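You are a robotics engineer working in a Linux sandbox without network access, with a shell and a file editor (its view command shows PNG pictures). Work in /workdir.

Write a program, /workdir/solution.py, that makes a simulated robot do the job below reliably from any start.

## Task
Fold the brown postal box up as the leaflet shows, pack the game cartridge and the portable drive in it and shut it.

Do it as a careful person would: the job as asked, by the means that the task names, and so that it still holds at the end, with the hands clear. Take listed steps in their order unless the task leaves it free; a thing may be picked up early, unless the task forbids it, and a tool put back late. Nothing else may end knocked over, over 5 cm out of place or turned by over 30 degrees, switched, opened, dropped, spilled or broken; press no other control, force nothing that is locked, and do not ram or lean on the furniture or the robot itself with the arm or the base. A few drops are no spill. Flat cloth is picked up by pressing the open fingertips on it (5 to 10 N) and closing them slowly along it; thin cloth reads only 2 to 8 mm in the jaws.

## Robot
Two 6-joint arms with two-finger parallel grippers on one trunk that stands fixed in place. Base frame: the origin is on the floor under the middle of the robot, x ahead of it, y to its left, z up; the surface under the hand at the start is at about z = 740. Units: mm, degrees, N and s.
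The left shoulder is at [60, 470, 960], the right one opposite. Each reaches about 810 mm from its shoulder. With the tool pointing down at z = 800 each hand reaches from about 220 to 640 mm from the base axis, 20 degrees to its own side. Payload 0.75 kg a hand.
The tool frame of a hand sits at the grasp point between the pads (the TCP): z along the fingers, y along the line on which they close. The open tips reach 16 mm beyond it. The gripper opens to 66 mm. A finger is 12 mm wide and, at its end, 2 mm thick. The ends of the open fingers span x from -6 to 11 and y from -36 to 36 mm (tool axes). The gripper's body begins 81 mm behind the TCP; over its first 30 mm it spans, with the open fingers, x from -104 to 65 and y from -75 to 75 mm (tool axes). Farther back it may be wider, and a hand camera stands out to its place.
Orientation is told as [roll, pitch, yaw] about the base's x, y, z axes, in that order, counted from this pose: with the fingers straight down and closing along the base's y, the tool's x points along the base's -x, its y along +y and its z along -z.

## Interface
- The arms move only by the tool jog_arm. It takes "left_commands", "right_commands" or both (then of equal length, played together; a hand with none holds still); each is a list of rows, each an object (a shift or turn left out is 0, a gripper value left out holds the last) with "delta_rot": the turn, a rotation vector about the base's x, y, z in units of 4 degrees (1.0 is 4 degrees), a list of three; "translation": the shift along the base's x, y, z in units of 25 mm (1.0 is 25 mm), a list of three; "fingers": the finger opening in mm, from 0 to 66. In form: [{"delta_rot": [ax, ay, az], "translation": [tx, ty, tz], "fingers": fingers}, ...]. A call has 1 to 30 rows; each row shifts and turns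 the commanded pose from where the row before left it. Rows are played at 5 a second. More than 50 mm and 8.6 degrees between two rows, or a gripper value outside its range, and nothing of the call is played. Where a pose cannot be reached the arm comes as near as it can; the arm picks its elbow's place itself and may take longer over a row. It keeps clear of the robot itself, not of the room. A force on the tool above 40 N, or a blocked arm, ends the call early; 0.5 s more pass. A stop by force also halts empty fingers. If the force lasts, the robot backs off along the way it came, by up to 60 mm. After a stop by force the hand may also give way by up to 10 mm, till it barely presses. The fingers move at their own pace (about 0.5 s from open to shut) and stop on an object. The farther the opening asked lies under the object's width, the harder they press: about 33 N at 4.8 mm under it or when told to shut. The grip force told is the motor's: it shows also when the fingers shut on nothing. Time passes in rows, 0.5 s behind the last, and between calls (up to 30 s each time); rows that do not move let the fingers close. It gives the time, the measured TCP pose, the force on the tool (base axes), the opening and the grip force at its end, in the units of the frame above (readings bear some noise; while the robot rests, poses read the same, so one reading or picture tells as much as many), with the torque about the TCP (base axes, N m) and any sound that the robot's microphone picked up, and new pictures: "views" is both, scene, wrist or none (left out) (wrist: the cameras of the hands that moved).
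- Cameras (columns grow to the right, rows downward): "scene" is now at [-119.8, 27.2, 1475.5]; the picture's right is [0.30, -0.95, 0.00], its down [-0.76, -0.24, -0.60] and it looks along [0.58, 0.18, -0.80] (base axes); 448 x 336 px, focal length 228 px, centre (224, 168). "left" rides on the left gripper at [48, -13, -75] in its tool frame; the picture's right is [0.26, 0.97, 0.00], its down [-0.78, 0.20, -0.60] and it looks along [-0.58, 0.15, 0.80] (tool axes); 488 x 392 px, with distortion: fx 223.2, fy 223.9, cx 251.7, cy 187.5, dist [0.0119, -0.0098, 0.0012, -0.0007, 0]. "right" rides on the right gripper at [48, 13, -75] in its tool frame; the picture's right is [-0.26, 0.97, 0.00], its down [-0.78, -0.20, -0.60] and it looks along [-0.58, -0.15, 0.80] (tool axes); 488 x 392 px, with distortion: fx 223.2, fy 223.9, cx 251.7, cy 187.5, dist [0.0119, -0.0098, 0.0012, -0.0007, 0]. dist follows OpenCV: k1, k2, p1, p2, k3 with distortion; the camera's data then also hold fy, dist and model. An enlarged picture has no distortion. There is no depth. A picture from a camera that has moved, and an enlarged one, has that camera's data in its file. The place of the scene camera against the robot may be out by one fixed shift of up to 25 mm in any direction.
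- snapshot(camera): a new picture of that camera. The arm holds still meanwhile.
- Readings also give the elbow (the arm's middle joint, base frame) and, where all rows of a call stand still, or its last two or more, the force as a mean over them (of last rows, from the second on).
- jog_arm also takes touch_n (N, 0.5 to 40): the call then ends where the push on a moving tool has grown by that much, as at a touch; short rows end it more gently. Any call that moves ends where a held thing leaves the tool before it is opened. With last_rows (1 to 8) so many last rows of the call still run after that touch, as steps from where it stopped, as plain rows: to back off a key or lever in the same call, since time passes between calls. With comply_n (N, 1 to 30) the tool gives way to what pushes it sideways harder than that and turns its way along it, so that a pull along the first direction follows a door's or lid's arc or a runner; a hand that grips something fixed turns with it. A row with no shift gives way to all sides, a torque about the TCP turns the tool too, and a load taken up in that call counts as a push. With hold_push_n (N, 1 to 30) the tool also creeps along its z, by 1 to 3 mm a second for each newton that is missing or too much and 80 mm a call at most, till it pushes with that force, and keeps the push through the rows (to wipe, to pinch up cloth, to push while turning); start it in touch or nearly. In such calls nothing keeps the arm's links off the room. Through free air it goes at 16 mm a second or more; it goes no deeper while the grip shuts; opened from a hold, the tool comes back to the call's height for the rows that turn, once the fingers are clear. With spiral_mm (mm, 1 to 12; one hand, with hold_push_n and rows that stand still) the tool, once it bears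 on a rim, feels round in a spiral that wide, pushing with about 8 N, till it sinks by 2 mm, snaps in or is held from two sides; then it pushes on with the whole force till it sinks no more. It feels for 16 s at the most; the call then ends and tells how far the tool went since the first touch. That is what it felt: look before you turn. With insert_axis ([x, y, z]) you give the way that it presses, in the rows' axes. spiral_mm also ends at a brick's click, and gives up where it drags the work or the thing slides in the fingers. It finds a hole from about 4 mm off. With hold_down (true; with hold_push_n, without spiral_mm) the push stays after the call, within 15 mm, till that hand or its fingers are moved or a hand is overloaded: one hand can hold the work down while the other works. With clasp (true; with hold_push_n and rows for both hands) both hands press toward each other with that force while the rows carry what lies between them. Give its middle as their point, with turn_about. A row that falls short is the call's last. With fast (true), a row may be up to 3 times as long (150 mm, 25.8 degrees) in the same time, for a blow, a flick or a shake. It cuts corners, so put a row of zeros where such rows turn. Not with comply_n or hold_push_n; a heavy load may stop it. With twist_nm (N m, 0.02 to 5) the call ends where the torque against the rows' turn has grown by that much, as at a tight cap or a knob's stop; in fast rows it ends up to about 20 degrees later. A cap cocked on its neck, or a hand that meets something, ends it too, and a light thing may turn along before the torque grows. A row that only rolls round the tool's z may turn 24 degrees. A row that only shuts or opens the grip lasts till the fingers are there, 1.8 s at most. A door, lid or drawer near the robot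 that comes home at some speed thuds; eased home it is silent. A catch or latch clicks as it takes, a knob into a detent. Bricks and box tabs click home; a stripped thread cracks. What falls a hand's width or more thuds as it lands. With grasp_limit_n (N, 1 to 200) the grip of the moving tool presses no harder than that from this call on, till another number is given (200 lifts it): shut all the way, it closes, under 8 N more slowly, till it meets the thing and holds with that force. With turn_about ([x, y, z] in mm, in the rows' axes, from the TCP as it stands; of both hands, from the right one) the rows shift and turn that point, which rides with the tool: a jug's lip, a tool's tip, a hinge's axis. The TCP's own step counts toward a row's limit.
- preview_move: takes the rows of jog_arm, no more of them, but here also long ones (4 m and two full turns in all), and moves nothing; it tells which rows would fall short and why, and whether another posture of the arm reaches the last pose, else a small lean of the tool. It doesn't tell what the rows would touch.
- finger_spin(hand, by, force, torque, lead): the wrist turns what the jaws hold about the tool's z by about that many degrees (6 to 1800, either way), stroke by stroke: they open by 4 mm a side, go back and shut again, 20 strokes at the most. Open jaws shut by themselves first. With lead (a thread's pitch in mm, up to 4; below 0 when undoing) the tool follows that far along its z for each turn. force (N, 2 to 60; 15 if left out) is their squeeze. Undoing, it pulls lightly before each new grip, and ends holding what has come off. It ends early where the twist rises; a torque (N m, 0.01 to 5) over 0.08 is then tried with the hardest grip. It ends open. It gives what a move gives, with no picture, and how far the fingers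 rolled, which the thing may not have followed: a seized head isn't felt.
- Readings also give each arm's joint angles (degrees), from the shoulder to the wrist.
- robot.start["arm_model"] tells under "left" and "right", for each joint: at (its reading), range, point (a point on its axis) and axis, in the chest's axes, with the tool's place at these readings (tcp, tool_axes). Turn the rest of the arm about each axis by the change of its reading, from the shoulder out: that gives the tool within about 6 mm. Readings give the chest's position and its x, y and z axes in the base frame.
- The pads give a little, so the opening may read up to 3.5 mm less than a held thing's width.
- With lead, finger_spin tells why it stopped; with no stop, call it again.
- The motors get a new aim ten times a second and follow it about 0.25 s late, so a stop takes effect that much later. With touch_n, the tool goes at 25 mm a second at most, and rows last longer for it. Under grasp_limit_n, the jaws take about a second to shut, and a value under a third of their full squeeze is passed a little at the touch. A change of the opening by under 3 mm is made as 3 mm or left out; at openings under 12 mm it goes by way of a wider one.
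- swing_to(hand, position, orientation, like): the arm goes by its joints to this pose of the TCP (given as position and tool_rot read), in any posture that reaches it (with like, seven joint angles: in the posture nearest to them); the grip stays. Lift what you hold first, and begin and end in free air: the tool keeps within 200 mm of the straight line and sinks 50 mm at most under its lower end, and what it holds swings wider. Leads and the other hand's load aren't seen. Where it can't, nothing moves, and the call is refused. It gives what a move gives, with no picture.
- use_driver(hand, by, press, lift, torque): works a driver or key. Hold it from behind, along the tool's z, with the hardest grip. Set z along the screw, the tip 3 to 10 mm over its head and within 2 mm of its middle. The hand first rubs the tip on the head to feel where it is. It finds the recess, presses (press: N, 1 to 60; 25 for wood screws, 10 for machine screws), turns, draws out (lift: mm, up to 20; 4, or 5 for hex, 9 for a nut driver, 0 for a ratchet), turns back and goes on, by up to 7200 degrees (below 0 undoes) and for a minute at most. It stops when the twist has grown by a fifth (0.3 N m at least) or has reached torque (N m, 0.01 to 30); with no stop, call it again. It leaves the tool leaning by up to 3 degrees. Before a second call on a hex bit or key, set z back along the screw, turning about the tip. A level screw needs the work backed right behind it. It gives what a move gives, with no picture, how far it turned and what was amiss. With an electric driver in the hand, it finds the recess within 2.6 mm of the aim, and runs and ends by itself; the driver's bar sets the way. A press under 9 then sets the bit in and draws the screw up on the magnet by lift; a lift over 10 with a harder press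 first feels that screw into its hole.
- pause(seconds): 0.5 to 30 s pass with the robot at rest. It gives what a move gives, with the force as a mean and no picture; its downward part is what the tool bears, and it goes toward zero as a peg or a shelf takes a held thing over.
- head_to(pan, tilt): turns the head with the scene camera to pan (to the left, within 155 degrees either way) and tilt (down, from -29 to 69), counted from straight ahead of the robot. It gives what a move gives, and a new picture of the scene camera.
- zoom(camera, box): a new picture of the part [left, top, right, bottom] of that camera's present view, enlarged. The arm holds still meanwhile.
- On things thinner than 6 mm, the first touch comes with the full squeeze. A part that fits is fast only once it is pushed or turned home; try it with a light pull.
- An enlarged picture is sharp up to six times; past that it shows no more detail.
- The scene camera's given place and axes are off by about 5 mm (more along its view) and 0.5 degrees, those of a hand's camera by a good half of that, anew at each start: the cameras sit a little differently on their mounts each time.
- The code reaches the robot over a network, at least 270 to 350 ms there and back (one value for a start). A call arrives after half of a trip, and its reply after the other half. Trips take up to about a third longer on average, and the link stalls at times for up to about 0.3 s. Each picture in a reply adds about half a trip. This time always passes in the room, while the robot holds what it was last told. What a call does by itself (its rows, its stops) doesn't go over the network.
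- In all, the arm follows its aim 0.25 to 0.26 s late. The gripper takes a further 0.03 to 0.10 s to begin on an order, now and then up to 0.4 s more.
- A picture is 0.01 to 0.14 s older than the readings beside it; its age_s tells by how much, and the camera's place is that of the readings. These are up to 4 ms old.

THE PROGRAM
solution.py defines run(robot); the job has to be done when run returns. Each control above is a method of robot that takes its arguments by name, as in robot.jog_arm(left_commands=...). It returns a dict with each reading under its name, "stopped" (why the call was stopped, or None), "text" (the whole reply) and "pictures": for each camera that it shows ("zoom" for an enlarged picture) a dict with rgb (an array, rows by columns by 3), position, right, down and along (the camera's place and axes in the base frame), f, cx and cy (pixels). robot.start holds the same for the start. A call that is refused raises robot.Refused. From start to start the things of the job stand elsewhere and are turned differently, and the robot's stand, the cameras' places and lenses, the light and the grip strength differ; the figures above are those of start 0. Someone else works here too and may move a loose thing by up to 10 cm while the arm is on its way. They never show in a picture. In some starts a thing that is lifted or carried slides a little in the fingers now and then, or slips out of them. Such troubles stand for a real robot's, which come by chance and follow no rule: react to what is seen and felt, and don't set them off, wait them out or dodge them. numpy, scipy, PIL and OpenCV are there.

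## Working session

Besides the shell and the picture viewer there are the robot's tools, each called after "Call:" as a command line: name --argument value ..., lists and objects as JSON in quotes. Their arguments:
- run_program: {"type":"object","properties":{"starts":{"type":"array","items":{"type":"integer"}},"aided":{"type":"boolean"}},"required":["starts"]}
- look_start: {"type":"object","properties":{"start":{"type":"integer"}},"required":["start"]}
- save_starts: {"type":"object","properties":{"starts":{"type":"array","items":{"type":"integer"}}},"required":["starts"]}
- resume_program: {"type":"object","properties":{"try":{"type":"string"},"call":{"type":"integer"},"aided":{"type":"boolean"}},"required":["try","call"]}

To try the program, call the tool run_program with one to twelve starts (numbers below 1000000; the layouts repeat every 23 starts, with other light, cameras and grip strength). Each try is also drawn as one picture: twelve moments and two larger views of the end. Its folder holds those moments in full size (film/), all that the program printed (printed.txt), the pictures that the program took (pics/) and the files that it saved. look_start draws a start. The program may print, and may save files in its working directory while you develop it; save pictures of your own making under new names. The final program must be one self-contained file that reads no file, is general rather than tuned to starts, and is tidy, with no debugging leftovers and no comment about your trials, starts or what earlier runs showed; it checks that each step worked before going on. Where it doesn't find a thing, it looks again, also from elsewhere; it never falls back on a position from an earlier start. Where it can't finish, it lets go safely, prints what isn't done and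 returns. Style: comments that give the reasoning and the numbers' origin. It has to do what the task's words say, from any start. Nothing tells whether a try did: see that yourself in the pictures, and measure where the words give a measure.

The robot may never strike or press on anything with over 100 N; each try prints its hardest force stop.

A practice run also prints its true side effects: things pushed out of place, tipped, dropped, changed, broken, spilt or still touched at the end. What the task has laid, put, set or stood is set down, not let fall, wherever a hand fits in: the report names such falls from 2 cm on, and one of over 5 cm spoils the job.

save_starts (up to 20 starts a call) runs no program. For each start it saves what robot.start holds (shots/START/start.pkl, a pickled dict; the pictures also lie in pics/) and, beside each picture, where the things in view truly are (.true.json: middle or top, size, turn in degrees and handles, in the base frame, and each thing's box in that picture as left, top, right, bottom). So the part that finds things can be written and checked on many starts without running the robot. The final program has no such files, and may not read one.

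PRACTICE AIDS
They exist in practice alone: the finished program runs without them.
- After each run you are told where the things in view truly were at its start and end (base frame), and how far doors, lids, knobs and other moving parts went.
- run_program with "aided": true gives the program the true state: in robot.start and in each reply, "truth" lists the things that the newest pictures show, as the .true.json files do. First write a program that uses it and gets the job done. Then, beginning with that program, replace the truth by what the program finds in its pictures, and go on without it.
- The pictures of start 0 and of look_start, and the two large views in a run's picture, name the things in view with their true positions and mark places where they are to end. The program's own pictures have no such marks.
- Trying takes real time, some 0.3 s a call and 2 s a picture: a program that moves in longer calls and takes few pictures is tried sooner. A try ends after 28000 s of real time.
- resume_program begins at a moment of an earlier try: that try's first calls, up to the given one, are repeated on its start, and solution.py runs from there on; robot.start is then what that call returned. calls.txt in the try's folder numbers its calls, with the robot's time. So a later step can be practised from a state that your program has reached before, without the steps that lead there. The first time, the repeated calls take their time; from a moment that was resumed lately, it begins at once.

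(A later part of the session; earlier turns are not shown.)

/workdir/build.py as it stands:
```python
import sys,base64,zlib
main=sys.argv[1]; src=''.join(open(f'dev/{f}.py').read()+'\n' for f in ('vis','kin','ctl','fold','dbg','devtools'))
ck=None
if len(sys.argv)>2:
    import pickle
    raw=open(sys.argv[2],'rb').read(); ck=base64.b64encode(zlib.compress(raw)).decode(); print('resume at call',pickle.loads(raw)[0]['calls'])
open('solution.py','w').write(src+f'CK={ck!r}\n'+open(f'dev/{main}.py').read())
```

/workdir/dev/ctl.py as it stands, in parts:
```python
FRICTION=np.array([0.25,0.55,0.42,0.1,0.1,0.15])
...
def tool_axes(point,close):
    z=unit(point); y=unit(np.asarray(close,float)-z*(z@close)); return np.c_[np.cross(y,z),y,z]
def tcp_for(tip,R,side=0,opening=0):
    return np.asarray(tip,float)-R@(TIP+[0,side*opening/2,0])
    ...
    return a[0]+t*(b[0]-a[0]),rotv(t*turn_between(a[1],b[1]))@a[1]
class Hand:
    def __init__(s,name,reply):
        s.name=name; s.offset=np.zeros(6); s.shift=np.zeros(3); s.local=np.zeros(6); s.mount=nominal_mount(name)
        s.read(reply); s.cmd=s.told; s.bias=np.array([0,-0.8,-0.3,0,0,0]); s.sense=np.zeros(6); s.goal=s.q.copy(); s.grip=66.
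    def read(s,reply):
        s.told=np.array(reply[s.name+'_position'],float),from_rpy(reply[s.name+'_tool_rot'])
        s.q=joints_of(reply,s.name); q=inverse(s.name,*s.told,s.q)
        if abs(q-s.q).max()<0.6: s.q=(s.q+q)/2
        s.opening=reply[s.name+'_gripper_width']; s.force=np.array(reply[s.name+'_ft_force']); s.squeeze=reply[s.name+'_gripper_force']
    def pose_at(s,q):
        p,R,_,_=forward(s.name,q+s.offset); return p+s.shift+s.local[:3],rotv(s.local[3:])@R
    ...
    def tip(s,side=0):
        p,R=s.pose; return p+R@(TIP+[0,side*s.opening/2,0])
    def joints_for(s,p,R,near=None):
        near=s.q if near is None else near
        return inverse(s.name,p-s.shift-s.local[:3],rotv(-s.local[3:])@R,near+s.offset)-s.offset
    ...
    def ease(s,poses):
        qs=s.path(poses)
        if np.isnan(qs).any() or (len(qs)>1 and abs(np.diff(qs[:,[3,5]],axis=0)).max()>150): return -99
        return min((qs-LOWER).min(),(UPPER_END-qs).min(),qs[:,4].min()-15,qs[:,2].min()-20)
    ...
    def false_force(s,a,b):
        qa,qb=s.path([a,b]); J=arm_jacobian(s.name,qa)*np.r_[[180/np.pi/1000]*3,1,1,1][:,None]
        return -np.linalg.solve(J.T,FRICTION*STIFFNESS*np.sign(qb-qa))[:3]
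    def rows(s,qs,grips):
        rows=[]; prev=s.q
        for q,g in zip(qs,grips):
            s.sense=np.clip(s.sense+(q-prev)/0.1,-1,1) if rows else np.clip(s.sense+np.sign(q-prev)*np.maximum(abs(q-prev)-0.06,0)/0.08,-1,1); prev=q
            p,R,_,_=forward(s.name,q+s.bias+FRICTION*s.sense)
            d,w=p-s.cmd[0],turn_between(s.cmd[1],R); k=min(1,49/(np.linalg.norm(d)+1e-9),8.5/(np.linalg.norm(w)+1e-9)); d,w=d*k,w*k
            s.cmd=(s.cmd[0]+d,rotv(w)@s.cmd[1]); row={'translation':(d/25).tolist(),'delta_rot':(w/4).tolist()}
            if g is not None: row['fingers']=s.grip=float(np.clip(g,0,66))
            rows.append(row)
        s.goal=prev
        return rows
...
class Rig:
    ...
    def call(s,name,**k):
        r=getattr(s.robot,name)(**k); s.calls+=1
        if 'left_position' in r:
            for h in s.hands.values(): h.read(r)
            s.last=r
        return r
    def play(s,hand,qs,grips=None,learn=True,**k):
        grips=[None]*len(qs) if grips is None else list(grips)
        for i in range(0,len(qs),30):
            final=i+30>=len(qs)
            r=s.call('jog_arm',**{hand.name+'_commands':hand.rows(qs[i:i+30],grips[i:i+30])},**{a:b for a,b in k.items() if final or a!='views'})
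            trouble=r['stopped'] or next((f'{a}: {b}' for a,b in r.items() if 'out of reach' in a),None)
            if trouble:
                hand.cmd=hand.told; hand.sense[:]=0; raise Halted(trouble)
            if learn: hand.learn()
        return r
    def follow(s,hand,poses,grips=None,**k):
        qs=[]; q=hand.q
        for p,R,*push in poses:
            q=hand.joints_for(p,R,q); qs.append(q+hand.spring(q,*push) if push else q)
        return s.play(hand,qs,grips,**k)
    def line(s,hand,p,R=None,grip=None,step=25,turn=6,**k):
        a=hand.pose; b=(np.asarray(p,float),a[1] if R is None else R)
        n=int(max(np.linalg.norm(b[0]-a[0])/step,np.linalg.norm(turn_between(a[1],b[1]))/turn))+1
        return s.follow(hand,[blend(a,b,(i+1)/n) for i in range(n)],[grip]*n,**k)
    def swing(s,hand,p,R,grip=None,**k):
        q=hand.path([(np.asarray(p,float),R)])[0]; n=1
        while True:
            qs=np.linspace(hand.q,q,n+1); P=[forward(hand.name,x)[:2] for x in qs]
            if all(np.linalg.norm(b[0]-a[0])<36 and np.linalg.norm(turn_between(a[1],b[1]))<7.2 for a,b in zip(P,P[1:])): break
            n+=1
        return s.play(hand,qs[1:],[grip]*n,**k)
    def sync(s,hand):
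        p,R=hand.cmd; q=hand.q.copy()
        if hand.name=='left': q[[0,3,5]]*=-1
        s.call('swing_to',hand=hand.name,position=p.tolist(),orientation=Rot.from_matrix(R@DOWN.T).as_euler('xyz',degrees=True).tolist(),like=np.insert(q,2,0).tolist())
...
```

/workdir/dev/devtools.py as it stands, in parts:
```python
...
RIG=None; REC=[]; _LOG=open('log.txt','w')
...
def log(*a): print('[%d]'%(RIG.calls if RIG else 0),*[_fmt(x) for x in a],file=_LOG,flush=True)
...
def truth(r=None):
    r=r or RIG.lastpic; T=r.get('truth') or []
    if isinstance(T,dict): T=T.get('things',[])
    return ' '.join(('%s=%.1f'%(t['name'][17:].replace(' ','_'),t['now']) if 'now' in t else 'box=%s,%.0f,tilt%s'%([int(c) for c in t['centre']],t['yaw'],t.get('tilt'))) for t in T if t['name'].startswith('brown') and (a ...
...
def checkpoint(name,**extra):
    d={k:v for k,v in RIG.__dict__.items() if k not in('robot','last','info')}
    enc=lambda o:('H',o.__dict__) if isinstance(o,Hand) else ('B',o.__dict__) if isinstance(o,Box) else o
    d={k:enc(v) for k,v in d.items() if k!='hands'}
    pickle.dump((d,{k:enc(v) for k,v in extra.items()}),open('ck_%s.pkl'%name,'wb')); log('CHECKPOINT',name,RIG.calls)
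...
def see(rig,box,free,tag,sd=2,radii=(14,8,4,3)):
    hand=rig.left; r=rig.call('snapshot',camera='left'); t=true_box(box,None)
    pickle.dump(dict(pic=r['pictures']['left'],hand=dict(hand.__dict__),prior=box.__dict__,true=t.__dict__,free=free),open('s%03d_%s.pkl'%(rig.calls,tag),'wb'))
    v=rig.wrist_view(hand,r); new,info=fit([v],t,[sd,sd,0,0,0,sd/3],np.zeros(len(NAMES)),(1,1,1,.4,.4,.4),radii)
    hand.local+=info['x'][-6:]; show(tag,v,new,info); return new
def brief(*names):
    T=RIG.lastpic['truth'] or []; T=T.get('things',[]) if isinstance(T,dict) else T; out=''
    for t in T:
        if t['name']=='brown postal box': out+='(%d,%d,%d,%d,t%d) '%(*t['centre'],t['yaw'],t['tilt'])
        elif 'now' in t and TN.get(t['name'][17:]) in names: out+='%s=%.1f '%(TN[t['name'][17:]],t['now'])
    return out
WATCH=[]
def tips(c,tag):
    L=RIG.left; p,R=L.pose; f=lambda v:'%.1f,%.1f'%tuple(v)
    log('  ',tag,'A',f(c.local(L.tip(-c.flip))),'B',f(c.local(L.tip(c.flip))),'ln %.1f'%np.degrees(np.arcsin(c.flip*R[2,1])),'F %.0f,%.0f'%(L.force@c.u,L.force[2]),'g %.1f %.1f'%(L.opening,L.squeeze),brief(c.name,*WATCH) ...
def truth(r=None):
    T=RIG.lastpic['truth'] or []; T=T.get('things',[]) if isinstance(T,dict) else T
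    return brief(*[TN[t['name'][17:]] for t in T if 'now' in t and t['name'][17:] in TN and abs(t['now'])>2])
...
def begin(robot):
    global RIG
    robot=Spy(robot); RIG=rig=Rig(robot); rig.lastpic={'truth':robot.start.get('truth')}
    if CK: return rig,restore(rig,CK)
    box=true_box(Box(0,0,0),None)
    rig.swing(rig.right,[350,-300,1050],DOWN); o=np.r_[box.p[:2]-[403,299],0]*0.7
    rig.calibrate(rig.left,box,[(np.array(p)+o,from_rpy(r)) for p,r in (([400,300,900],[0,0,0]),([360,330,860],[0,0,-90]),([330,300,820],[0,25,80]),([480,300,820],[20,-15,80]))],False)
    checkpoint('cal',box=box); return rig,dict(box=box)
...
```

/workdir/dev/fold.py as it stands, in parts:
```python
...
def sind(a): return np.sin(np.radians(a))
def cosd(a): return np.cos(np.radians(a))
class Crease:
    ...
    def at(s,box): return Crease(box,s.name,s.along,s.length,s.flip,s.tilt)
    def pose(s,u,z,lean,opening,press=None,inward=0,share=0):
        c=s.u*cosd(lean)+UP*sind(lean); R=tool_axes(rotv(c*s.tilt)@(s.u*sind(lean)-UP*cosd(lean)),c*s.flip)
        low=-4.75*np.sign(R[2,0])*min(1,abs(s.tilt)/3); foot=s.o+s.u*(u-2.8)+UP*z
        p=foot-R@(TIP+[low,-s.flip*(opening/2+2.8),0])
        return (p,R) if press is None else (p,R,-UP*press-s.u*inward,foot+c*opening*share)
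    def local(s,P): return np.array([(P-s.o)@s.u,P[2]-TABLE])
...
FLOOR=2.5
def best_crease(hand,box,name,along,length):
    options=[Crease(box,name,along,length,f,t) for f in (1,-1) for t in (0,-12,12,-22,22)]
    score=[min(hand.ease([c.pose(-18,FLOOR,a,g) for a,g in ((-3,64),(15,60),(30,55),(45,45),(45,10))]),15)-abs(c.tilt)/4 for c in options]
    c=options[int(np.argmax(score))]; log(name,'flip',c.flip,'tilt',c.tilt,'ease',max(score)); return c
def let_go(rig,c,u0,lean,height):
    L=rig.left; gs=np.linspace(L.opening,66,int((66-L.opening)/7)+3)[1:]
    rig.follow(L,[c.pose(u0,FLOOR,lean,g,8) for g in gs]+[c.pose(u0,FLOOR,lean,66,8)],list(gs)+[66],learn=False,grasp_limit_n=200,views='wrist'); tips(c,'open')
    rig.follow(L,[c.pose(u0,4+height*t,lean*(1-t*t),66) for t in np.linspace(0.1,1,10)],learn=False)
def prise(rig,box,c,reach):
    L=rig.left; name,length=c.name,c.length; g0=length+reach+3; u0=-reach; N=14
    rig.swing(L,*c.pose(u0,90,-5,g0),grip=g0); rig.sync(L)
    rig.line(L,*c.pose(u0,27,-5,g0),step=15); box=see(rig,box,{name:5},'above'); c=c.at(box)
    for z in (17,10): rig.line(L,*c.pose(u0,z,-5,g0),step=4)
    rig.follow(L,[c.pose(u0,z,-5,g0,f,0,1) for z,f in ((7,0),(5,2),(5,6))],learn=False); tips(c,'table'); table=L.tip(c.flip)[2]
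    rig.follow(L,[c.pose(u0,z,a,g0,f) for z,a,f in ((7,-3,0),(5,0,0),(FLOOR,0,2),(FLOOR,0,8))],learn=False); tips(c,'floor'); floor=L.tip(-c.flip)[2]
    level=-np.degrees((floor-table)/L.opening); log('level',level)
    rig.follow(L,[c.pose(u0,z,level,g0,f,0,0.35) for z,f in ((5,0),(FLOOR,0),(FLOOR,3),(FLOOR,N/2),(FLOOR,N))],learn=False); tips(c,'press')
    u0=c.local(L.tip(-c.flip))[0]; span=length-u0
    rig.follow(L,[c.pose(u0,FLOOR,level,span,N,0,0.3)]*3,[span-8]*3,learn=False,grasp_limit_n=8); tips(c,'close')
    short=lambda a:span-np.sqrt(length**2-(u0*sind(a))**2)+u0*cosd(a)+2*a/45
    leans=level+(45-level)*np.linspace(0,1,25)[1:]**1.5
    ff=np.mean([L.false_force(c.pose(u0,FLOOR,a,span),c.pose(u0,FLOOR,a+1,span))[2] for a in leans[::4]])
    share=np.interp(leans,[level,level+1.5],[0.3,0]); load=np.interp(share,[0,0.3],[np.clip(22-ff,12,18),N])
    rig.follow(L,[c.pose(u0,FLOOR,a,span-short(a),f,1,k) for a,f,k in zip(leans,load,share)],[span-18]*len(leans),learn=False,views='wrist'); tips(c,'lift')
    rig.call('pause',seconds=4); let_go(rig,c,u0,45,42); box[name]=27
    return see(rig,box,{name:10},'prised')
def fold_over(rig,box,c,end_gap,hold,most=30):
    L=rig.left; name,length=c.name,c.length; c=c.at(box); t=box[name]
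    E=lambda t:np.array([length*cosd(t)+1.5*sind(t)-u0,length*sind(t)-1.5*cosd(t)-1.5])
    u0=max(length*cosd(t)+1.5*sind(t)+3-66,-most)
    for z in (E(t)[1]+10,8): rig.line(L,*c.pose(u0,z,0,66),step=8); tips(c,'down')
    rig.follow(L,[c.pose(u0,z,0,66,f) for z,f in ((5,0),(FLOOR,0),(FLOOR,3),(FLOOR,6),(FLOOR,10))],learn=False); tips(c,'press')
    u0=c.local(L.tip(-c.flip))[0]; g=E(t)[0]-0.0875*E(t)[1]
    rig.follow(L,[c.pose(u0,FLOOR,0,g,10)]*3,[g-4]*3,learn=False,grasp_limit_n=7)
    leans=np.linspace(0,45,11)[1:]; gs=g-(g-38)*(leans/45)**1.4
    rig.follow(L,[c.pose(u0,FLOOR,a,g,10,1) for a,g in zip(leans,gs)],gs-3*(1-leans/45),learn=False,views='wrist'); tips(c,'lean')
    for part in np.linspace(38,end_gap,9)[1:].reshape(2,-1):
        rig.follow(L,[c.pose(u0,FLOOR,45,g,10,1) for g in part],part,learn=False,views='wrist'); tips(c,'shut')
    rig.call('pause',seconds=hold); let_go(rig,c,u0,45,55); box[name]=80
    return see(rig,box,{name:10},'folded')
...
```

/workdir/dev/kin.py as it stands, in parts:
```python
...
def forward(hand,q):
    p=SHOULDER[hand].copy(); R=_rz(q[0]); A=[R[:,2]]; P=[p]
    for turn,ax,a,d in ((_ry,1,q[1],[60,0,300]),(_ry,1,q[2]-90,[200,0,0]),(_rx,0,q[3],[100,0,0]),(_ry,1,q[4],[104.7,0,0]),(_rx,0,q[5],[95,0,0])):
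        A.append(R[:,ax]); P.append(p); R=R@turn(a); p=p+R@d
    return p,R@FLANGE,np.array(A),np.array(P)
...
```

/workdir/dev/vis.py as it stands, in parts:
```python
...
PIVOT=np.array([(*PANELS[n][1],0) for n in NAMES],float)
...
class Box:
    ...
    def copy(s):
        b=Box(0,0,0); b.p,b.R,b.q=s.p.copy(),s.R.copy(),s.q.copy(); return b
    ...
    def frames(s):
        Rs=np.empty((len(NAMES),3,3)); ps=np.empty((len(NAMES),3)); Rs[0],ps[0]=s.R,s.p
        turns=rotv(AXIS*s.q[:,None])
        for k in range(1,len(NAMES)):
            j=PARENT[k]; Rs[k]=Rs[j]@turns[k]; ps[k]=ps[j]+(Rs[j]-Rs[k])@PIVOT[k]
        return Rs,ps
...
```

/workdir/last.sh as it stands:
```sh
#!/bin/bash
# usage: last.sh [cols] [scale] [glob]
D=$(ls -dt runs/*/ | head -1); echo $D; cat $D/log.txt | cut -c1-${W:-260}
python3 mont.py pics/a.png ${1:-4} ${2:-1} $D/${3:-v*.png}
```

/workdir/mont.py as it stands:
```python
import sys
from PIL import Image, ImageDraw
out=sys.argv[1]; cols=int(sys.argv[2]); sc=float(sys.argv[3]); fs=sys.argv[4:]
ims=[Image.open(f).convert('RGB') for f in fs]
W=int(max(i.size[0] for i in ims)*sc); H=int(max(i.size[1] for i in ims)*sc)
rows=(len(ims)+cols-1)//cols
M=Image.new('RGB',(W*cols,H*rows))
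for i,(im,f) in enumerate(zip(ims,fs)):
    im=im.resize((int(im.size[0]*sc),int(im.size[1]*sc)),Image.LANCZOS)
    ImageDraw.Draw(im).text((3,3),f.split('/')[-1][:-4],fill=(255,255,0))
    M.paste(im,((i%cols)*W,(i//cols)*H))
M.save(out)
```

Call:
resume_program --try "021_start20" --call 10 --aided true

```text
start 20: the program ran to its end; ended at 461 s after 299 calls; force stops 0; side effects: none; picture: runs/043_start20/film.png
truly, at the start (base frame, mm): brown postal box middle [403.0, 299.0, 741.0], turned 0.0 degrees; game cartridge middle [425.0, 71.0, 748.0], turned 82.0 degrees; brown postal box inside top [403.0, 301.0, 743.0], turned 0.0 degrees; portable drive middle [379.0, -37.0, 748.0], turned 175.0 degrees; video lead middle [310.0, -130.0, 743.0]; brown postal box inner wall middle [402.0, 156.0, 741.0], turned to 0.0 degrees (shut 90.0, open 0.0); brown postal box back wall middle [403.0, 387.0, 741.0], turned to -0.0 degrees (shut 90.0, open 0.0); brown postal box left front ear middle [292.0, 209.0, 741.0], turned to -0.0 degrees (shut 90.0, open 0.0); brown postal box lid middle [404.0, 470.0, 741.0], turned to -0.0 degrees (shut 90.0, open 0.0); brown postal box left back ear middle [293.0, 387.0, 741.0], turned to 0.0 degrees (shut 90.0, open 0.0); brown postal box left lid wing middle [304.0, 473.0, 741.0], turned to 0.0 degrees (shut 90.0, open 0.0); brown postal box wall top middle [402.0, 183.0, 741.0], turned to -0.0 degrees (shut 90.0, open 0.0); video plug middle [430.0, -102.0, 745.0], turned -90.0 degrees; brown postal box front wall middle [403.0, 211.0, 741.0], turned to -0.0 degrees (shut 90.0, open 0.0); brown postal box left side middle [292.0, 299.0, 741.0], turned to -0.0 degrees (shut 90.0, open 0.0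); brown postal box lid flap middle [404.0, 549.0, 741.0], turned to 0.0 degrees (shut 90.0, open 0.0)
truly, at the end (base frame, mm): brown postal box middle [346.0, 298.0, 741.0], turned 0.0 degrees; game cartridge middle [425.0, 71.0, 748.0], turned 82.0 degrees; brown postal box inside top [346.0, 299.0, 743.0], turned 0.0 degrees; portable drive middle [379.0, -37.0, 748.0], turned 175.0 degrees; brown postal box right side middle [454.0, 298.0, 753.0], turned to 27.9 degrees (shut 90.0, open 0.0); brown postal box right front ear middle [454.0, 208.0, 753.0], turned to 0.1 degrees (shut 90.0, open 0.0); brown postal box right back ear middle [454.0, 386.0, 753.0], turned to 0.1 degrees (shut 90.0, open 0.0); brown postal box front wall middle [347.0, 209.0, 742.0], turned to 0.2 degrees (shut 90.0, open 0.0); brown postal box back wall middle [346.0, 386.0, 742.0], turned to 0.0 degrees (shut 90.0, open 0.0); brown postal box wall top middle [347.0, 182.0, 742.0], turned to -0.0 degrees (shut 90.0, open 0.0); brown postal box inner wall middle [347.0, 155.0, 742.0], turned to -0.0 degrees (shut 90.0, open 0.0); brown postal box right lid wing middle [446.0, 472.0, 742.0], turned to 1.3 degrees (shut 90.0, open 0.0); brown postal box lid middle [346.0, 469.0, 742.0], turned to -0.1 degrees (shut 90.0, open 0.0); brown postal box left side middle [236.0, 297.0, 742.0], turned to 0.3 degrees (shut 90.0, open 0.0); brown postal box left front ear middle [236.0, 207.0, 742.0], turned to 0.1 degrees (shut 90.0, open 0.0); brown postal box left back ear middle [236.0, 385.0, 742.0], turned to 0.3 degrees (shut 90.0, open 0.0)
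truly, parts that move: brown postal box inner wall turns from 90 (shut) to 0 (open) degrees: 0 at the start, 0 to 0 on the way, -0 at the end; brown postal box back wall turns from 90 (shut) to 0 (open) degrees: -0 at the start, -0 to 0.2 on the way, 0 at the end; brown postal box left front ear turns from 90 (shut) to 0 (open) degrees: -0 at the start, -0 to 0.3 on the way, 0.1 at the end; brown postal box lid turns from 90 (shut) to 0 (open) degrees: -0 at the start, -0.1 to -0 on the way, -0.1 at the end; brown postal box left back ear turns from 90 (shut) to 0 (open) degrees: 0 at the start, 0 to 0.3 on the way, 0.3 at the end; brown postal box left lid wing turns from 90 (shut) to 0 (open) degrees: 0 at the start, 0 to 0 on the way, 0 at the end; brown postal box wall top turns from 90 (shut) to 0 (open) degrees: -0 at the start, -0 to -0 on the way, -0 at the end; brown postal box front wall turns from 90 (shut) to 0 (open) degrees: -0 at the start, -0 to 0.6 on the way, 0.2 at the end
```

```bash
cd /workdir && for d in $(ls -dt runs/*/ | head -1); do echo $d; grep -v "see above\|^\[[0-9]*\] cal\| ease " $d/log.txt | cut -d' ' -f2- | paste - - | cut -c1-260; done
```

```text
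runs/043_start20/
{}	T t0 -0 B 48.3 LOST 18 | g62.3 tw0.2 A-14.1,-0.9 F8,2,17 | g61.0 tw-0.3 A-14.4,-0.5 F9,1,16 | g50.9 tw-0.9 A-14.6,-0.7 F3,-1,17
{'yaw': 2}	T t0 5 B 48.0 HELD 18 | g61.8 tw-0.6 A-13.6,-0.2 F7,2,18 | g59.9 tw-1.9 A-14.1,-0.2 F11,2,14 | g59.7 tw-2.2 A-14.4,-0.2 F9,1,16
{'yaw': -2}	T t0 9 B 46.2 HELD 18 | g58.0 tw1.2 A-11.8,-1.6 F7,2,18 | g56.0 tw1.5 A-11.7,-1.3 F9,2,15 | g53.8 tw0.9 A-10.2,-0.6 F10,3,13
{'N': 8}	T t0 11 B 46.7 LOST 0 | g47.3 tw0.2 A-5.7,-0.9 F12,3,2 |  | g47.3 tw0.2 A-5.7,-0.9 F12,3,2
{'N': 22}	T t0 15 B 45.5 HELD 18 | g58.5 tw0.6 A-13.1,-0.6 F7,1,26 | g55.9 tw-0.2 A-13.7,-0.3 F10,2,20 | g55.5 tw-0.3 A-14.0,-0.0 F10,1,20
{'inward': -2}	T t0 14 B 45.3 LOST 12 | g53.4 tw0.5 A-7.4,0.0 F7,3,5 | g50.2 tw0.4 A-5.2,-0.1 F5,2,13 | g46.9 tw0.2 A-2.9,0.3 F6,4,12
{'inward': 4}	T t0 18 B 44.7 HELD 18 | g57.4 tw0.4 A-13.4,1.0 F11,1,17 | g54.3 tw-1.0 A-14.9,1.4 F10,0,15 | g53.8 tw-1.3 A-15.2,1.6 F10,2,16
{'side': 3}	T t0 16 B 44.8 HELD 18 | g56.2 tw-0.8 A-12.5,1.6 F6,-5,19 | g52.8 tw-2.2 A-12.3,4.5 F9,-3,14 | g52.4 tw-2.2 A-12.1,4.3 F8,-2,15
{'side': -3}	T t0 16 B 43.3 LOST 18 | g55.1 tw1.3 A-12.2,0.0 F3,9,20 | g52.2 tw0.8 A-11.5,-1.9 F3,6,16 | g46.4 tw0.2 A-7.3,-5.3 F6,5,12
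{'S': 12}	T t0 21 B 42.6 LOST 0 | g47.9 tw0.1 A-8.3,0.3 F7,3,13 |  | g47.9 tw0.1 A-8.3,0.3 F7,3,13
{'S': 4}	T t0 21 B 43.0 HELD 18 | g56.2 tw0.4 A-13.7,0.3 F6,2,18 | g53.0 tw-0.5 A-14.0,0.6 F6,2,17 | g52.4 tw-0.6 A-13.8,1.0 F6,3,15
{'yaw0': 12}	T t0 18 B 44.6 HELD 18 | g57.4 tw-11.3 A-11.8,-0.3 F7,1,17 | g54.5 tw-12.3 A-11.7,0.1 F7,1,16 | g54.1 tw-12.6 A-11.6,-0.1 F6,2,16
{'yaw0': -12}	T t0 18 B 45.1 LOST 16 | g59.5 tw11.9 A-13.7,-0.7 F7,1,15 | g53.8 tw10.8 A-11.5,0.7 F6,3,14 | g50.2 tw10.5 A-9.9,1.8 F4,2,11
{'tilt': -12}	T t0 23 B 42.7 HELD 18 | g56.8 tw1.7 A-14.8,3.2 F5,2,20 | g53.0 tw1.4 A-15.1,4.3 F5,-3,18 | g52.4 tw1.4 A-15.1,4.3 F5,-0,19
{'reach': 7}	T t0 19 B 44.9 LOST 18 | g52.8 tw0.3 A-8.4,0.2 F5,2,20 | g50.0 tw-0.5 A-8.2,0.5 F6,2,18 | g45.0 tw-0.9 A-4.8,0.3 F3,1,11
{}	T t0 25 B 41.7 LOST 18 | g54.3 tw0.2 A-13.9,-0.8 F4,1,22 | g49.8 tw-0.8 A-13.7,-0.3 F4,0,18 | g47.9 tw-0.8 A-12.9,-0.0 F3,1,15
```

```bash
cd /workdir && cp dev/fold.py dev/fold_old.py && python3 - <<'EOF'
s=open('dev/fold.py').read()
a=s.index("def prise("); b=s.index("def fold_over(")
s=s[:a]+'''def prise(rig,box,c,reach):
    L=rig.left; name,length=c.name,c.length; g0=min(66,length+reach+3); u0=-reach; N=14; level=-2.5; c=c.at(box)
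    rig.swing(L,*c.pose(u0,27+length*sind(box[name]),level,g0),grip=g0); box=see(rig,box,{name:5},'above'); c=c.at(box); t=box[name]
    for z in (17,9): rig.line(L,*c.pose(u0,z,level,g0),step=4)
    rig.follow(L,[c.pose(u0,z,level,g0,f,0,0.35) for z,f in ((5,0),(FLOOR,0),(FLOOR,3),(FLOOR,N/2),(FLOOR,N))],learn=False)
    u0=c.local(L.tip(-c.flip))[0]; span=length*cosd(t)-u0
    rig.follow(L,[c.pose(u0,FLOOR,level,span,N,0,0.3)]*3,[span-8]*3,learn=False,grasp_limit_n=8); tips(c,'close')
    u0=c.local(L.tip(-c.flip))[0]; depth=length*sind(t)
    def gap(a): return np.sqrt(length**2-(depth-u0*sind(a))**2)-u0*cosd(a)-2*a/45
    a=level; held=True
    for top,n in ((10,8),(20,5),(32,5),(45,5)):
        leans=np.linspace(a,top,n+1)[1:]; a=top
        ff=L.false_force(c.pose(u0,FLOOR,a-1,span),c.pose(u0,FLOOR,a,span))[2]
        rig.follow(L,[c.pose(u0,FLOOR,x,gap(x),N+(4 if ff<0 else 0),1,np.interp(x,[level,level+1.5],[0.3,0])) for x in leans],[gap(top)-12]*n,learn=False,grasp_limit_n=4.5 if top<25 else 7); tips(c,'lift')
        held=L.opening>gap(top)-9
        if not held: break
        if top<25 and t<3: rig.call('pause',seconds=3)
    if held: rig.call('pause',seconds=4)
    let_go(rig,c,u0,a,42); box[name]=27 if held else 5
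    return see(rig,box,{name:10},'prised')
'''+s[b:]
s+='''
def raise_panel(rig,box,name,along,length,reach,end_gap,hold,most=30):
    L=rig.left; c=best_crease(L,box,name,along,length); rig.line(L,L.pose[0]*[1,1,0]+[0,0,max(850,L.pose[0][2])])
    rig.swing(L,*c.pose(-reach,90,0,66),grip=66); rig.sync(L)
    for _ in range(5):
        box=prise(rig,box,c,reach)
        if box[name]>20: break
    return fold_over(rig,box,c,end_gap,hold,most)
def ear_pose(box,name,angle,flip,depth=11,radius=34):
    b=box.copy(); b[name]=angle; Rs,ps=b.frames(); k=IDX[name]; sx=1 if name[-1]=='+' else -1; sy=np.sign(PIVOT[k][1])
    R=tool_axes(-sx*Rs[k][:,0],flip*Rs[k][:,2])
    return tcp_for(Rs[k]@[sx*(132.6-depth),sy*(60.7+radius),0]+ps[k],R),R
def fold_ear(rig,box,name,over=148):
    L=rig.left; t=box[name]
    flip=max((1,-1),key=lambda f:L.ease([ear_pose(box,name,a,f) for a in np.linspace(t,over,6)]))
    log(name,'flip',flip,L.ease([ear_pose(box,name,a,flip) for a in np.linspace(t,over,6)]))
    rig.swing(L,*ear_pose(box,name,t,flip,-40),grip=30); box=see(rig,box,{name:5},'ear'); t=box[name]
    for d in (-8,11): rig.line(L,*ear_pose(box,name,t,flip,d),step=8)
    rig.follow(L,[ear_pose(box,name,t,flip)]*3,[0]*3,grasp_limit_n=15,views='wrist'); log('pinch',L.opening,truth())
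    for part in np.linspace(t,over,25)[1:].reshape(2,-1):
        rig.follow(L,[ear_pose(box,name,a,flip) for a in part],learn=False,views='wrist'); log('turn',L.opening,truth())
    rig.call('pause',seconds=8)
    rig.follow(L,[ear_pose(box,name,a,flip) for a in np.linspace(over,92,10)[1:]],learn=False)
    rig.follow(L,[ear_pose(box,name,92,flip,d) for d in (11,11,11,0,-15,-30,-45)],[24]*7,grasp_limit_n=200); box[name]=88
    return see(rig,box,{name:10},'eared')
'''
open('dev/fold.py','w').write(s)
EOF
cat > dev/p1.py <<'EOF'
def run(robot):
    rig,ex=begin(robot); box=ex['box']; L=rig.left
    for name in ('side-','side+'):
        box=raise_panel(rig,box,name,0,48.1,12.5,9,10,20)
    checkpoint('sides',box=box)
    for name in ('front ear-','back ear-','back ear+','front ear+'):
        rig.line(L,L.pose[0]*[1,1,0]+[0,0,max(850,L.pose[0][2])]); box=fold_ear(rig,box,name)
    checkpoint('ears',box=box)
EOF
python3 build.py p1 runs/040_start0/ck_cal.pkl
```

```text
resume at call 9
```

Call:
resume_program --try "040_start0" --call 9 --aided true

```text
start 0: the program crashed; ended at 55 s after 17 calls; force stops 1, the hardest at 43 N; side effects: parcel is still touched; picture: runs/044_start0/film.png
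truly, at the start (base frame, mm): brown postal box middle [408.0, 292.0, 741.0], turned -29.0 degrees; game cartridge middle [351.0, 13.0, 748.0], turned 175.0 degrees; brown postal box inside top [409.0, 293.0, 743.0], turned -29.0 degrees; portable drive middle [458.0, 53.0, 748.0], turned 136.0 degrees; new stick module middle [439.0, -820.0, 775.0], turned -89.0 degrees; gamepad faceplate middle [445.0, -840.0, 776.0], turned -90.0 degrees; brown postal box back wall middle [451.0, 369.0, 741.0], turned to -0.0 degrees (shut 90.0, open 0.0); brown postal box left side middle [311.0, 345.0, 741.0], turned to -0.0 degrees (shut 90.0, open 0.0); modular gamepad shell middle [428.0, -840.0, 761.0], turned -90.0 degrees; brown postal box left back ear middle [353.0, 422.0, 741.0], turned to 0.0 degrees (shut 90.0, open 0.0); right stick module middle [439.0, -860.0, 775.0], turned -91.0 degrees; brown postal box front wall middle [366.0, 214.0, 741.0], turned to -0.0 degrees (shut 90.0, open 0.0); brown postal box lid middle [490.0, 442.0, 741.0], turned to -0.0 degrees (shut 90.0, open 0.0); brown postal box right side middle [505.0, 239.0, 741.0], turned to -0.0 degrees (shut 90.0, open 0.0); brown postal box right back ear middle [547.0, 316.0, 741.0], turned to 0.0 degrees (shut 90.0, open 0.0); brown postal box left lid wing middle [404.0, 492.0, 741.0], turned to 0.0 degrees (shut 90.0, open 0.0)
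truly, at the end (base frame, mm): brown postal box middle [406.0, 293.0, 742.0], turned -29.0 degrees; game cartridge middle [351.0, 13.0, 748.0], turned 175.0 degrees; portable drive middle [458.0, 53.0, 748.0], turned 136.0 degrees; brown postal box left side middle [312.0, 345.0, 754.0], turned to 29.9 degrees (shut 90.0, open 0.0); brown postal box left back ear middle [354.0, 421.0, 753.0], turned to 0.1 degrees (shut 90.0, open 0.0); brown postal box left front ear middle [269.0, 265.0, 755.0], turned to -0.0 degrees (shut 90.0, open 0.0); brown postal box back wall middle [448.0, 371.0, 742.0], turned to 0.4 degrees (shut 90.0, open 0.0); brown postal box front wall middle [364.0, 216.0, 743.0], turned to 0.0 degrees (shut 90.0, open 0.0); brown postal box wall top middle [351.0, 192.0, 743.0], turned to -0.0 degrees (shut 90.0, open 0.0); brown postal box inner wall middle [338.0, 168.0, 744.0], turned to -0.0 degrees (shut 90.0, open 0.0); brown postal box left lid wing middle [401.0, 494.0, 742.0], turned to 0.0 degrees (shut 90.0, open 0.0); brown postal box lid middle [488.0, 444.0, 742.0], turned to 0.2 degrees (shut 90.0, open 0.0); brown postal box right side middle [503.0, 240.0, 742.0], turned to 0.0 degrees (shut 90.0, open 0.0); brown postal box right front ear middle [460.0, 161.0, 743.0], turned to -0.0 degrees (shut 90.0, open 0.0); brown postal box lid flap middle [525.0, 512.0, 742.0], turned to -0.0 degrees (shut 90.0, open 0.0); network lead middle [312.0, -263.0, 743.0]
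truly, parts that move: brown postal box back wall turns from 90 (shut) to 0 (open) degrees: -0 at the start, -0 to 0.4 on the way, 0.4 at the end; brown postal box left side turns from 90 (shut) to 0 (open) degrees: -0 at the start, -0 to 57.5 on the way, 29.9 at the end; brown postal box left back ear turns from 90 (shut) to 0 (open) degrees: 0 at the start, 0 to 0.1 on the way, 0.1 at the end; brown postal box front wall turns from 90 (shut) to 0 (open) degrees: -0 at the start, -0 to -0 on the way, 0 at the end; brown postal box lid turns from 90 (shut) to 0 (open) degrees: -0 at the start, -0 to 0.3 on the way, 0.2 at the end; brown postal box right side turns from 90 (shut) to 0 (open) degrees: -0 at the start, -0 to -0 on the way, 0 at the end; brown postal box right back ear turns from 90 (shut) to 0 (open) degrees: 0 at the start, 0 to 0.4 on the way, 0.4 at the end; brown postal box left lid wing turns from 90 (shut) to 0 (open) degrees: 0 at the start, 0 to 0 on the way, 0 at the end
Traceback (most recent call last):
  File "solution.py", line 678, in run
    box=raise_panel(rig,box,name,0,48.1,12.5,9,10,20)
  File "solution.py", line 488, in raise_panel
    box=prise(rig,box,c,reach)
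  File "solution.py", line 459, in prise
    let_go(rig,c,u0,a,42); box[name]=27 if held else 5
    ~~~~~~^^^^^^^^^^^^^^^
  File "solution.py", line 439, in let_go
    rig.follow(L,[c.pose(u0,FLOOR,lean,g,8) for g in gs]+[c.pose(u0,FLOOR,lean,66,8)],list(gs)+[66],learn=False,grasp_limit_n=200,views='wrist'); tips(c,'open')
    ~~~~~~~~~~^^^^^^^^^^^^^^^^^^^^^^^^^^^^^^^^^^^^^^^^^^^^^^^^^^^^^^^^^^^^^^^^^^^^^^^^^^^^^^^^^^^^^^^^^^^^^^^^^^^^^^^^^^^^^^^^^^^^^^^^^^^^^^^^^^
  File "solution.py", line 360, in follow
    return s.play(hand,qs,grips,**k)
           ~~~~~~^^^^^^^^^^^^^^^^^^^
  File "solution.py", line 353, in play
    hand.cmd=hand.told; hand.sense[:]=0; raise Halted(trouble)
                                         ^^^^^^^^^^^^^^^^^^^^^
<run_path>.Halted: stopped in row 1 (left hand): the force on the tool passed its limit at 43 N (the readings are from after the stop); the commanded pose is now the measured one
```

```bash
cd /workdir && W=190 ./last.sh 5 0.7 | grep -v " down \| press \| open "
```

```text
runs/044_start0/
[9] side- flip 1 tilt -22 ease 9.50
[14] see above 201 0.99 [407.7 292.8] -29.0 | T (408,292,741,-29,t0) 
[18]    close A -8.9,4.4 B 51.3,2.2 ln -2.1 F 7,28 g 60.2 7.0 (408,292,741,-29,t0) side-=-0.0 
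[19]    lift A -9.6,4.6 B 48.1,14.7 ln 10.0 F 11,25 g 58.6 4.1 (408,292,741,-29,t0) side-=-0.0 
[21]    lift A -10.4,4.8 B 43.8,24.2 ln 19.7 F 14,28 g 57.6 1.8 (408,292,741,-29,t0) side-=-0.0 
[23]    lift A -11.5,5.2 B 36.2,33.8 ln 31.0 F 13,30 g 55.7 5.3 (408,292,741,-29,t0) side-=-0.0 
[24]    lift A -12.4,5.3 B 25.9,42.1 ln 43.8 F 15,33 g 53.1 4.6 (408,292,741,-29,t0) side-=-0.0 
```

```bash
cd /workdir && python3 - <<'EOF'
s=open('dev/ctl.py').read()
old=s[s.index("    def rows(s,qs,grips):"):s.index("            d,w=p-s.cmd[0]")]
new='''    def rows(s,qs,grips,springs):
        rows=[]; prev=s.q
        for q,g,spring in zip(qs,grips,springs):
            if rows or spring is not None and s.pressing: step=(q-(prev if rows else s.goal))/0.1
            else: step=np.sign(q-prev)*np.maximum(abs(q-prev)-0.06,0)/0.08
            s.sense=np.clip(s.sense+step,-1,1); prev=q; s.pressing=spring is not None and abs(spring).max()>0.3
            p,R,_,_=forward(s.name,q+s.bias+FRICTION*s.sense*(0.7 if s.pressing else 1)+(0 if spring is None else spring))
'''
s=s.replace(old,new)
s=s.replace("class Hand:\n","class Hand:\n    pressing=False\n")
s=s.replace("def play(s,hand,qs,grips=None,learn=True,**k):\n","def play(s,hand,qs,grips=None,learn=True,springs=None,**k):\n        springs=springs or [None]*len(qs)\n")
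s=s.replace("hand.rows(qs[i:i+30],grips[i:i+30])","hand.rows(qs[i:i+30],grips[i:i+30],springs[i:i+30])")
s=s.replace("""        qs=[]; q=hand.q
        for p,R,*push in poses:
            q=hand.joints_for(p,R,q); qs.append(q+hand.spring(q,*push) if push else q)
        return s.play(hand,qs,grips,**k)""","""        qs=[]; springs=[]; q=hand.q
        for p,R,*push in poses:
            q=hand.joints_for(p,R,q); qs.append(q); springs.append(hand.spring(q,*push) if push else None)
        return s.play(hand,qs,grips,springs=springs,**k)""")
s=s.replace("hand.cmd=hand.told; hand.sense[:]=0; raise","hand.cmd=hand.told; hand.sense[:]=0; hand.pressing=False; raise")
open('dev/ctl.py','w').write(s)
s=open('dev/fold.py').read()
s=s.replace("N+(4 if ff<0 else 0)","np.clip(N-ff/2,11,17)")
open('dev/fold.py','w').write(s)
s=open('dev/devtools.py').read()
s=s.replace("'g %.1f %.1f'%(L.opening,L.squeeze),brief(c.name,*WATCH))","'g %.1f %.1f'%(L.opening,L.squeeze),brief(c.name,*WATCH) if RIG.last.get('pictures') else '')")
open('dev/devtools.py','w').write(s)
EOF
python3 build.py p1 runs/040_start0/ck_cal.pkl
```

```text
resume at call 9
```

Call:
resume_program --try "040_start0" --call 9 --aided true

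```text
start 0: the simulator could not run this start; take another
```

```bash
cd /workdir && W=190 ./last.sh 5 0.7 | grep -v " down \| press \| open \|see above"
```

```text
runs/045_start0/
[9] side- flip 1 tilt -22 ease 9.50
[18]    close A -10.3,4.3 B 51.7,2.0 ln -2.1 F 10,28 g 62.1 5.1 
[19]    lift A -9.3,4.7 B 36.5,11.8 ln 8.9 F 2,11 g 46.4 1.3 
[22] see prised 193 0.99 [406.3 292.2] -29.1 | T (407,292,741,-29,t0) 
[28]    close A -10.1,4.8 B 52.3,2.6 ln -2.1 F 9,28 g 62.4 5.3 
[29]    lift A -10.9,5.1 B 47.8,14.9 ln 9.5 F 9,18 g 59.5 2.5 
[31]    lift A -9.6,5.7 B 32.5,19.9 ln 18.7 F 3,11 g 44.5 0.1 
[34] see prised 196 1.00 [403.9 293.4] -29.0 | T (404,293,741,-29,t0) 
[40]    close A -9.6,5.0 B 53.0,2.8 ln -2.0 F 8,28 g 62.7 6.1 
[41]    lift A -10.3,5.3 B 47.1,15.1 ln 9.7 F 7,18 g 58.2 3.4 
[43]    lift A -11.3,5.5 B 42.7,24.6 ln 19.5 F 9,20 g 57.3 2.1 
[45]    lift A -12.1,5.9 B 35.3,34.5 ln 31.1 F 11,24 g 55.4 5.5 
[46]    lift A -13.5,6.0 B 24.8,42.7 ln 43.7 F 12,27 g 53.1 4.6 
[50] see prised 183 0.99 [401.7 293.4] -29.0 | T (402,293,741,-29,t0) side-=29.9 
[55]    lean A -23.2,6.2 B 4.0,32.4 ln 43.9 F 11,24 g 37.8 0.1 (402,293,741,-29,t0) side-=101.0 
[56]    shut A -29.3,6.2 B -13.4,21.0 ln 42.9 F 3,20 g 21.8 0.0 (401,293,741,-29,t0) side-=128.0 
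[57]    shut A -26.3,6.3 B -16.0,16.2 ln 43.9 F 10,28 g 14.4 5.8 (401,293,741,-29,t0) side-=138.7 
[61] see folded 130 0.91 [398.8 294.9] -29.3 | T (400,294,741,-29,t0) side-=83.6 
[61] side+ flip -1 tilt -22 ease 7.00
[70]    close A -12.6,3.7 B 49.1,1.7 ln -1.9 F 11,14 g 61.8 8.4 
[71]    lift A -12.7,4.1 B 33.5,11.8 ln 9.4 F 5,16 g 47.0 0.0 
[74] see prised 204 0.97 [401.8 295.9] -29.2 | T (401,297,741,-29,t0) side-=83.4 
[80]    close A -10.9,4.6 B 50.4,2.7 ln -1.8 F 11,14 g 61.4 8.9 
[81]    lift A -11.5,4.8 B 35.1,12.6 ln 9.5 F 4,18 g 47.4 0.1 
[84] see prised 206 0.96 [403.1 299.6] -29.4 | T (403,300,741,-29,t0) side-=83.2 
[90]    close A -12.7,4.6 B 49.0,2.4 ln -2.0 F 10,13 g 61.8 5.5 
[91]    lift A -13.9,4.5 B 33.0,12.3 ln 9.4 F 5,18 g 47.7 0.1 
[94] see prised 205 0.97 [403.8 303.4] -30.1 | T (403,304,741,-30,t0) side-=83.1 
[100]    close A -13.2,4.4 B 49.1,2.5 ln -1.7 F 11,13 g 62.4 8.6 
[101]    lift A -13.3,4.6 B 35.4,13.0 ln 9.7 F 7,16 g 49.6 0.1 
[104] see prised 203 0.97 [402.3 304.8] -29.8 | T (402,305,741,-30,t0) side-=83.0 
[110]    close A -11.9,4.4 B 48.8,2.4 ln -1.9 F 10,14 g 60.8 9.2 
[111]    lift A -12.0,4.4 B 34.2,12.2 ln 9.5 F 4,17 g 47.0 0.1 
[114] see prised 204 0.97 [403.4 308.2] -30.0 | T (403,308,741,-30,t0) side-=83.0 
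[119]    lean A -18.0,3.9 B 9.4,30.8 ln 44.3 F 6,11 g 38.4 0.0 (404,309,741,-30,t0) side+=0.8 
[120]    shut A -17.7,5.1 B -1.9,20.5 ln 44.1 F 4,15 g 22.1 0.2 (404,308,741,-30,t0) side+=0.8 
[121]    shut A -18.5,4.1 B -10.9,11.5 ln 44.4 F 6,12 g 10.6 0.1 (405,308,741,-30,t0) side+=0.8 
[125] see folded 236 0.97 [404.3 307.5] -29.7 | T (404,308,741,-30,t0) side-=82.9 
[125] CHECKPOINT sides 125
[126] front ear- flip 1 8.00
[128] see ear 164 0.90 [404.1 308.5] -29.8 | T (404,308,741,-30,t0) side-=82.9 
[131] pinch 1.90 (404,308,741,-30,t0) side-=82.8 
[132] turn 2.20 (400,323,742,-21,t0) front ear-=64.5 side-=82.7 
[133] turn 2.20 (398,328,743,-16,t1) front ear-=134.0 side-=83.3 
[137] see eared 181 0.91 [397.8 331. ] -16.8 | T (398,331,741,-17,t0) front ear-=79.2 side-=82.8 
[138] back ear- flip -1 5.66
[140] see ear 146 0.88 [395.7 330.1] -17.0 | T (398,331,741,-17,t0) side-=82.8 front ear-=79.2 
[143] pinch 1.90 (397,331,741,-17,t0) side-=82.2 front ear-=79.2 
[144] turn 2.20 (380,319,742,-28,t1) back ear-=61.9 side-=83.0 front ear-=79.2 
[145] turn 2.20 (378,316,743,-30,t1) back ear-=134.4 side-=84.1 front ear-=79.2 
[149] see eared 225 0.87 [377.  315.4] -29.1 | T (376,316,742,-29,t0) back ear-=79.8 side-=83.4 front ear-=79.2 
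[150] back ear+ flip 1 -99
```

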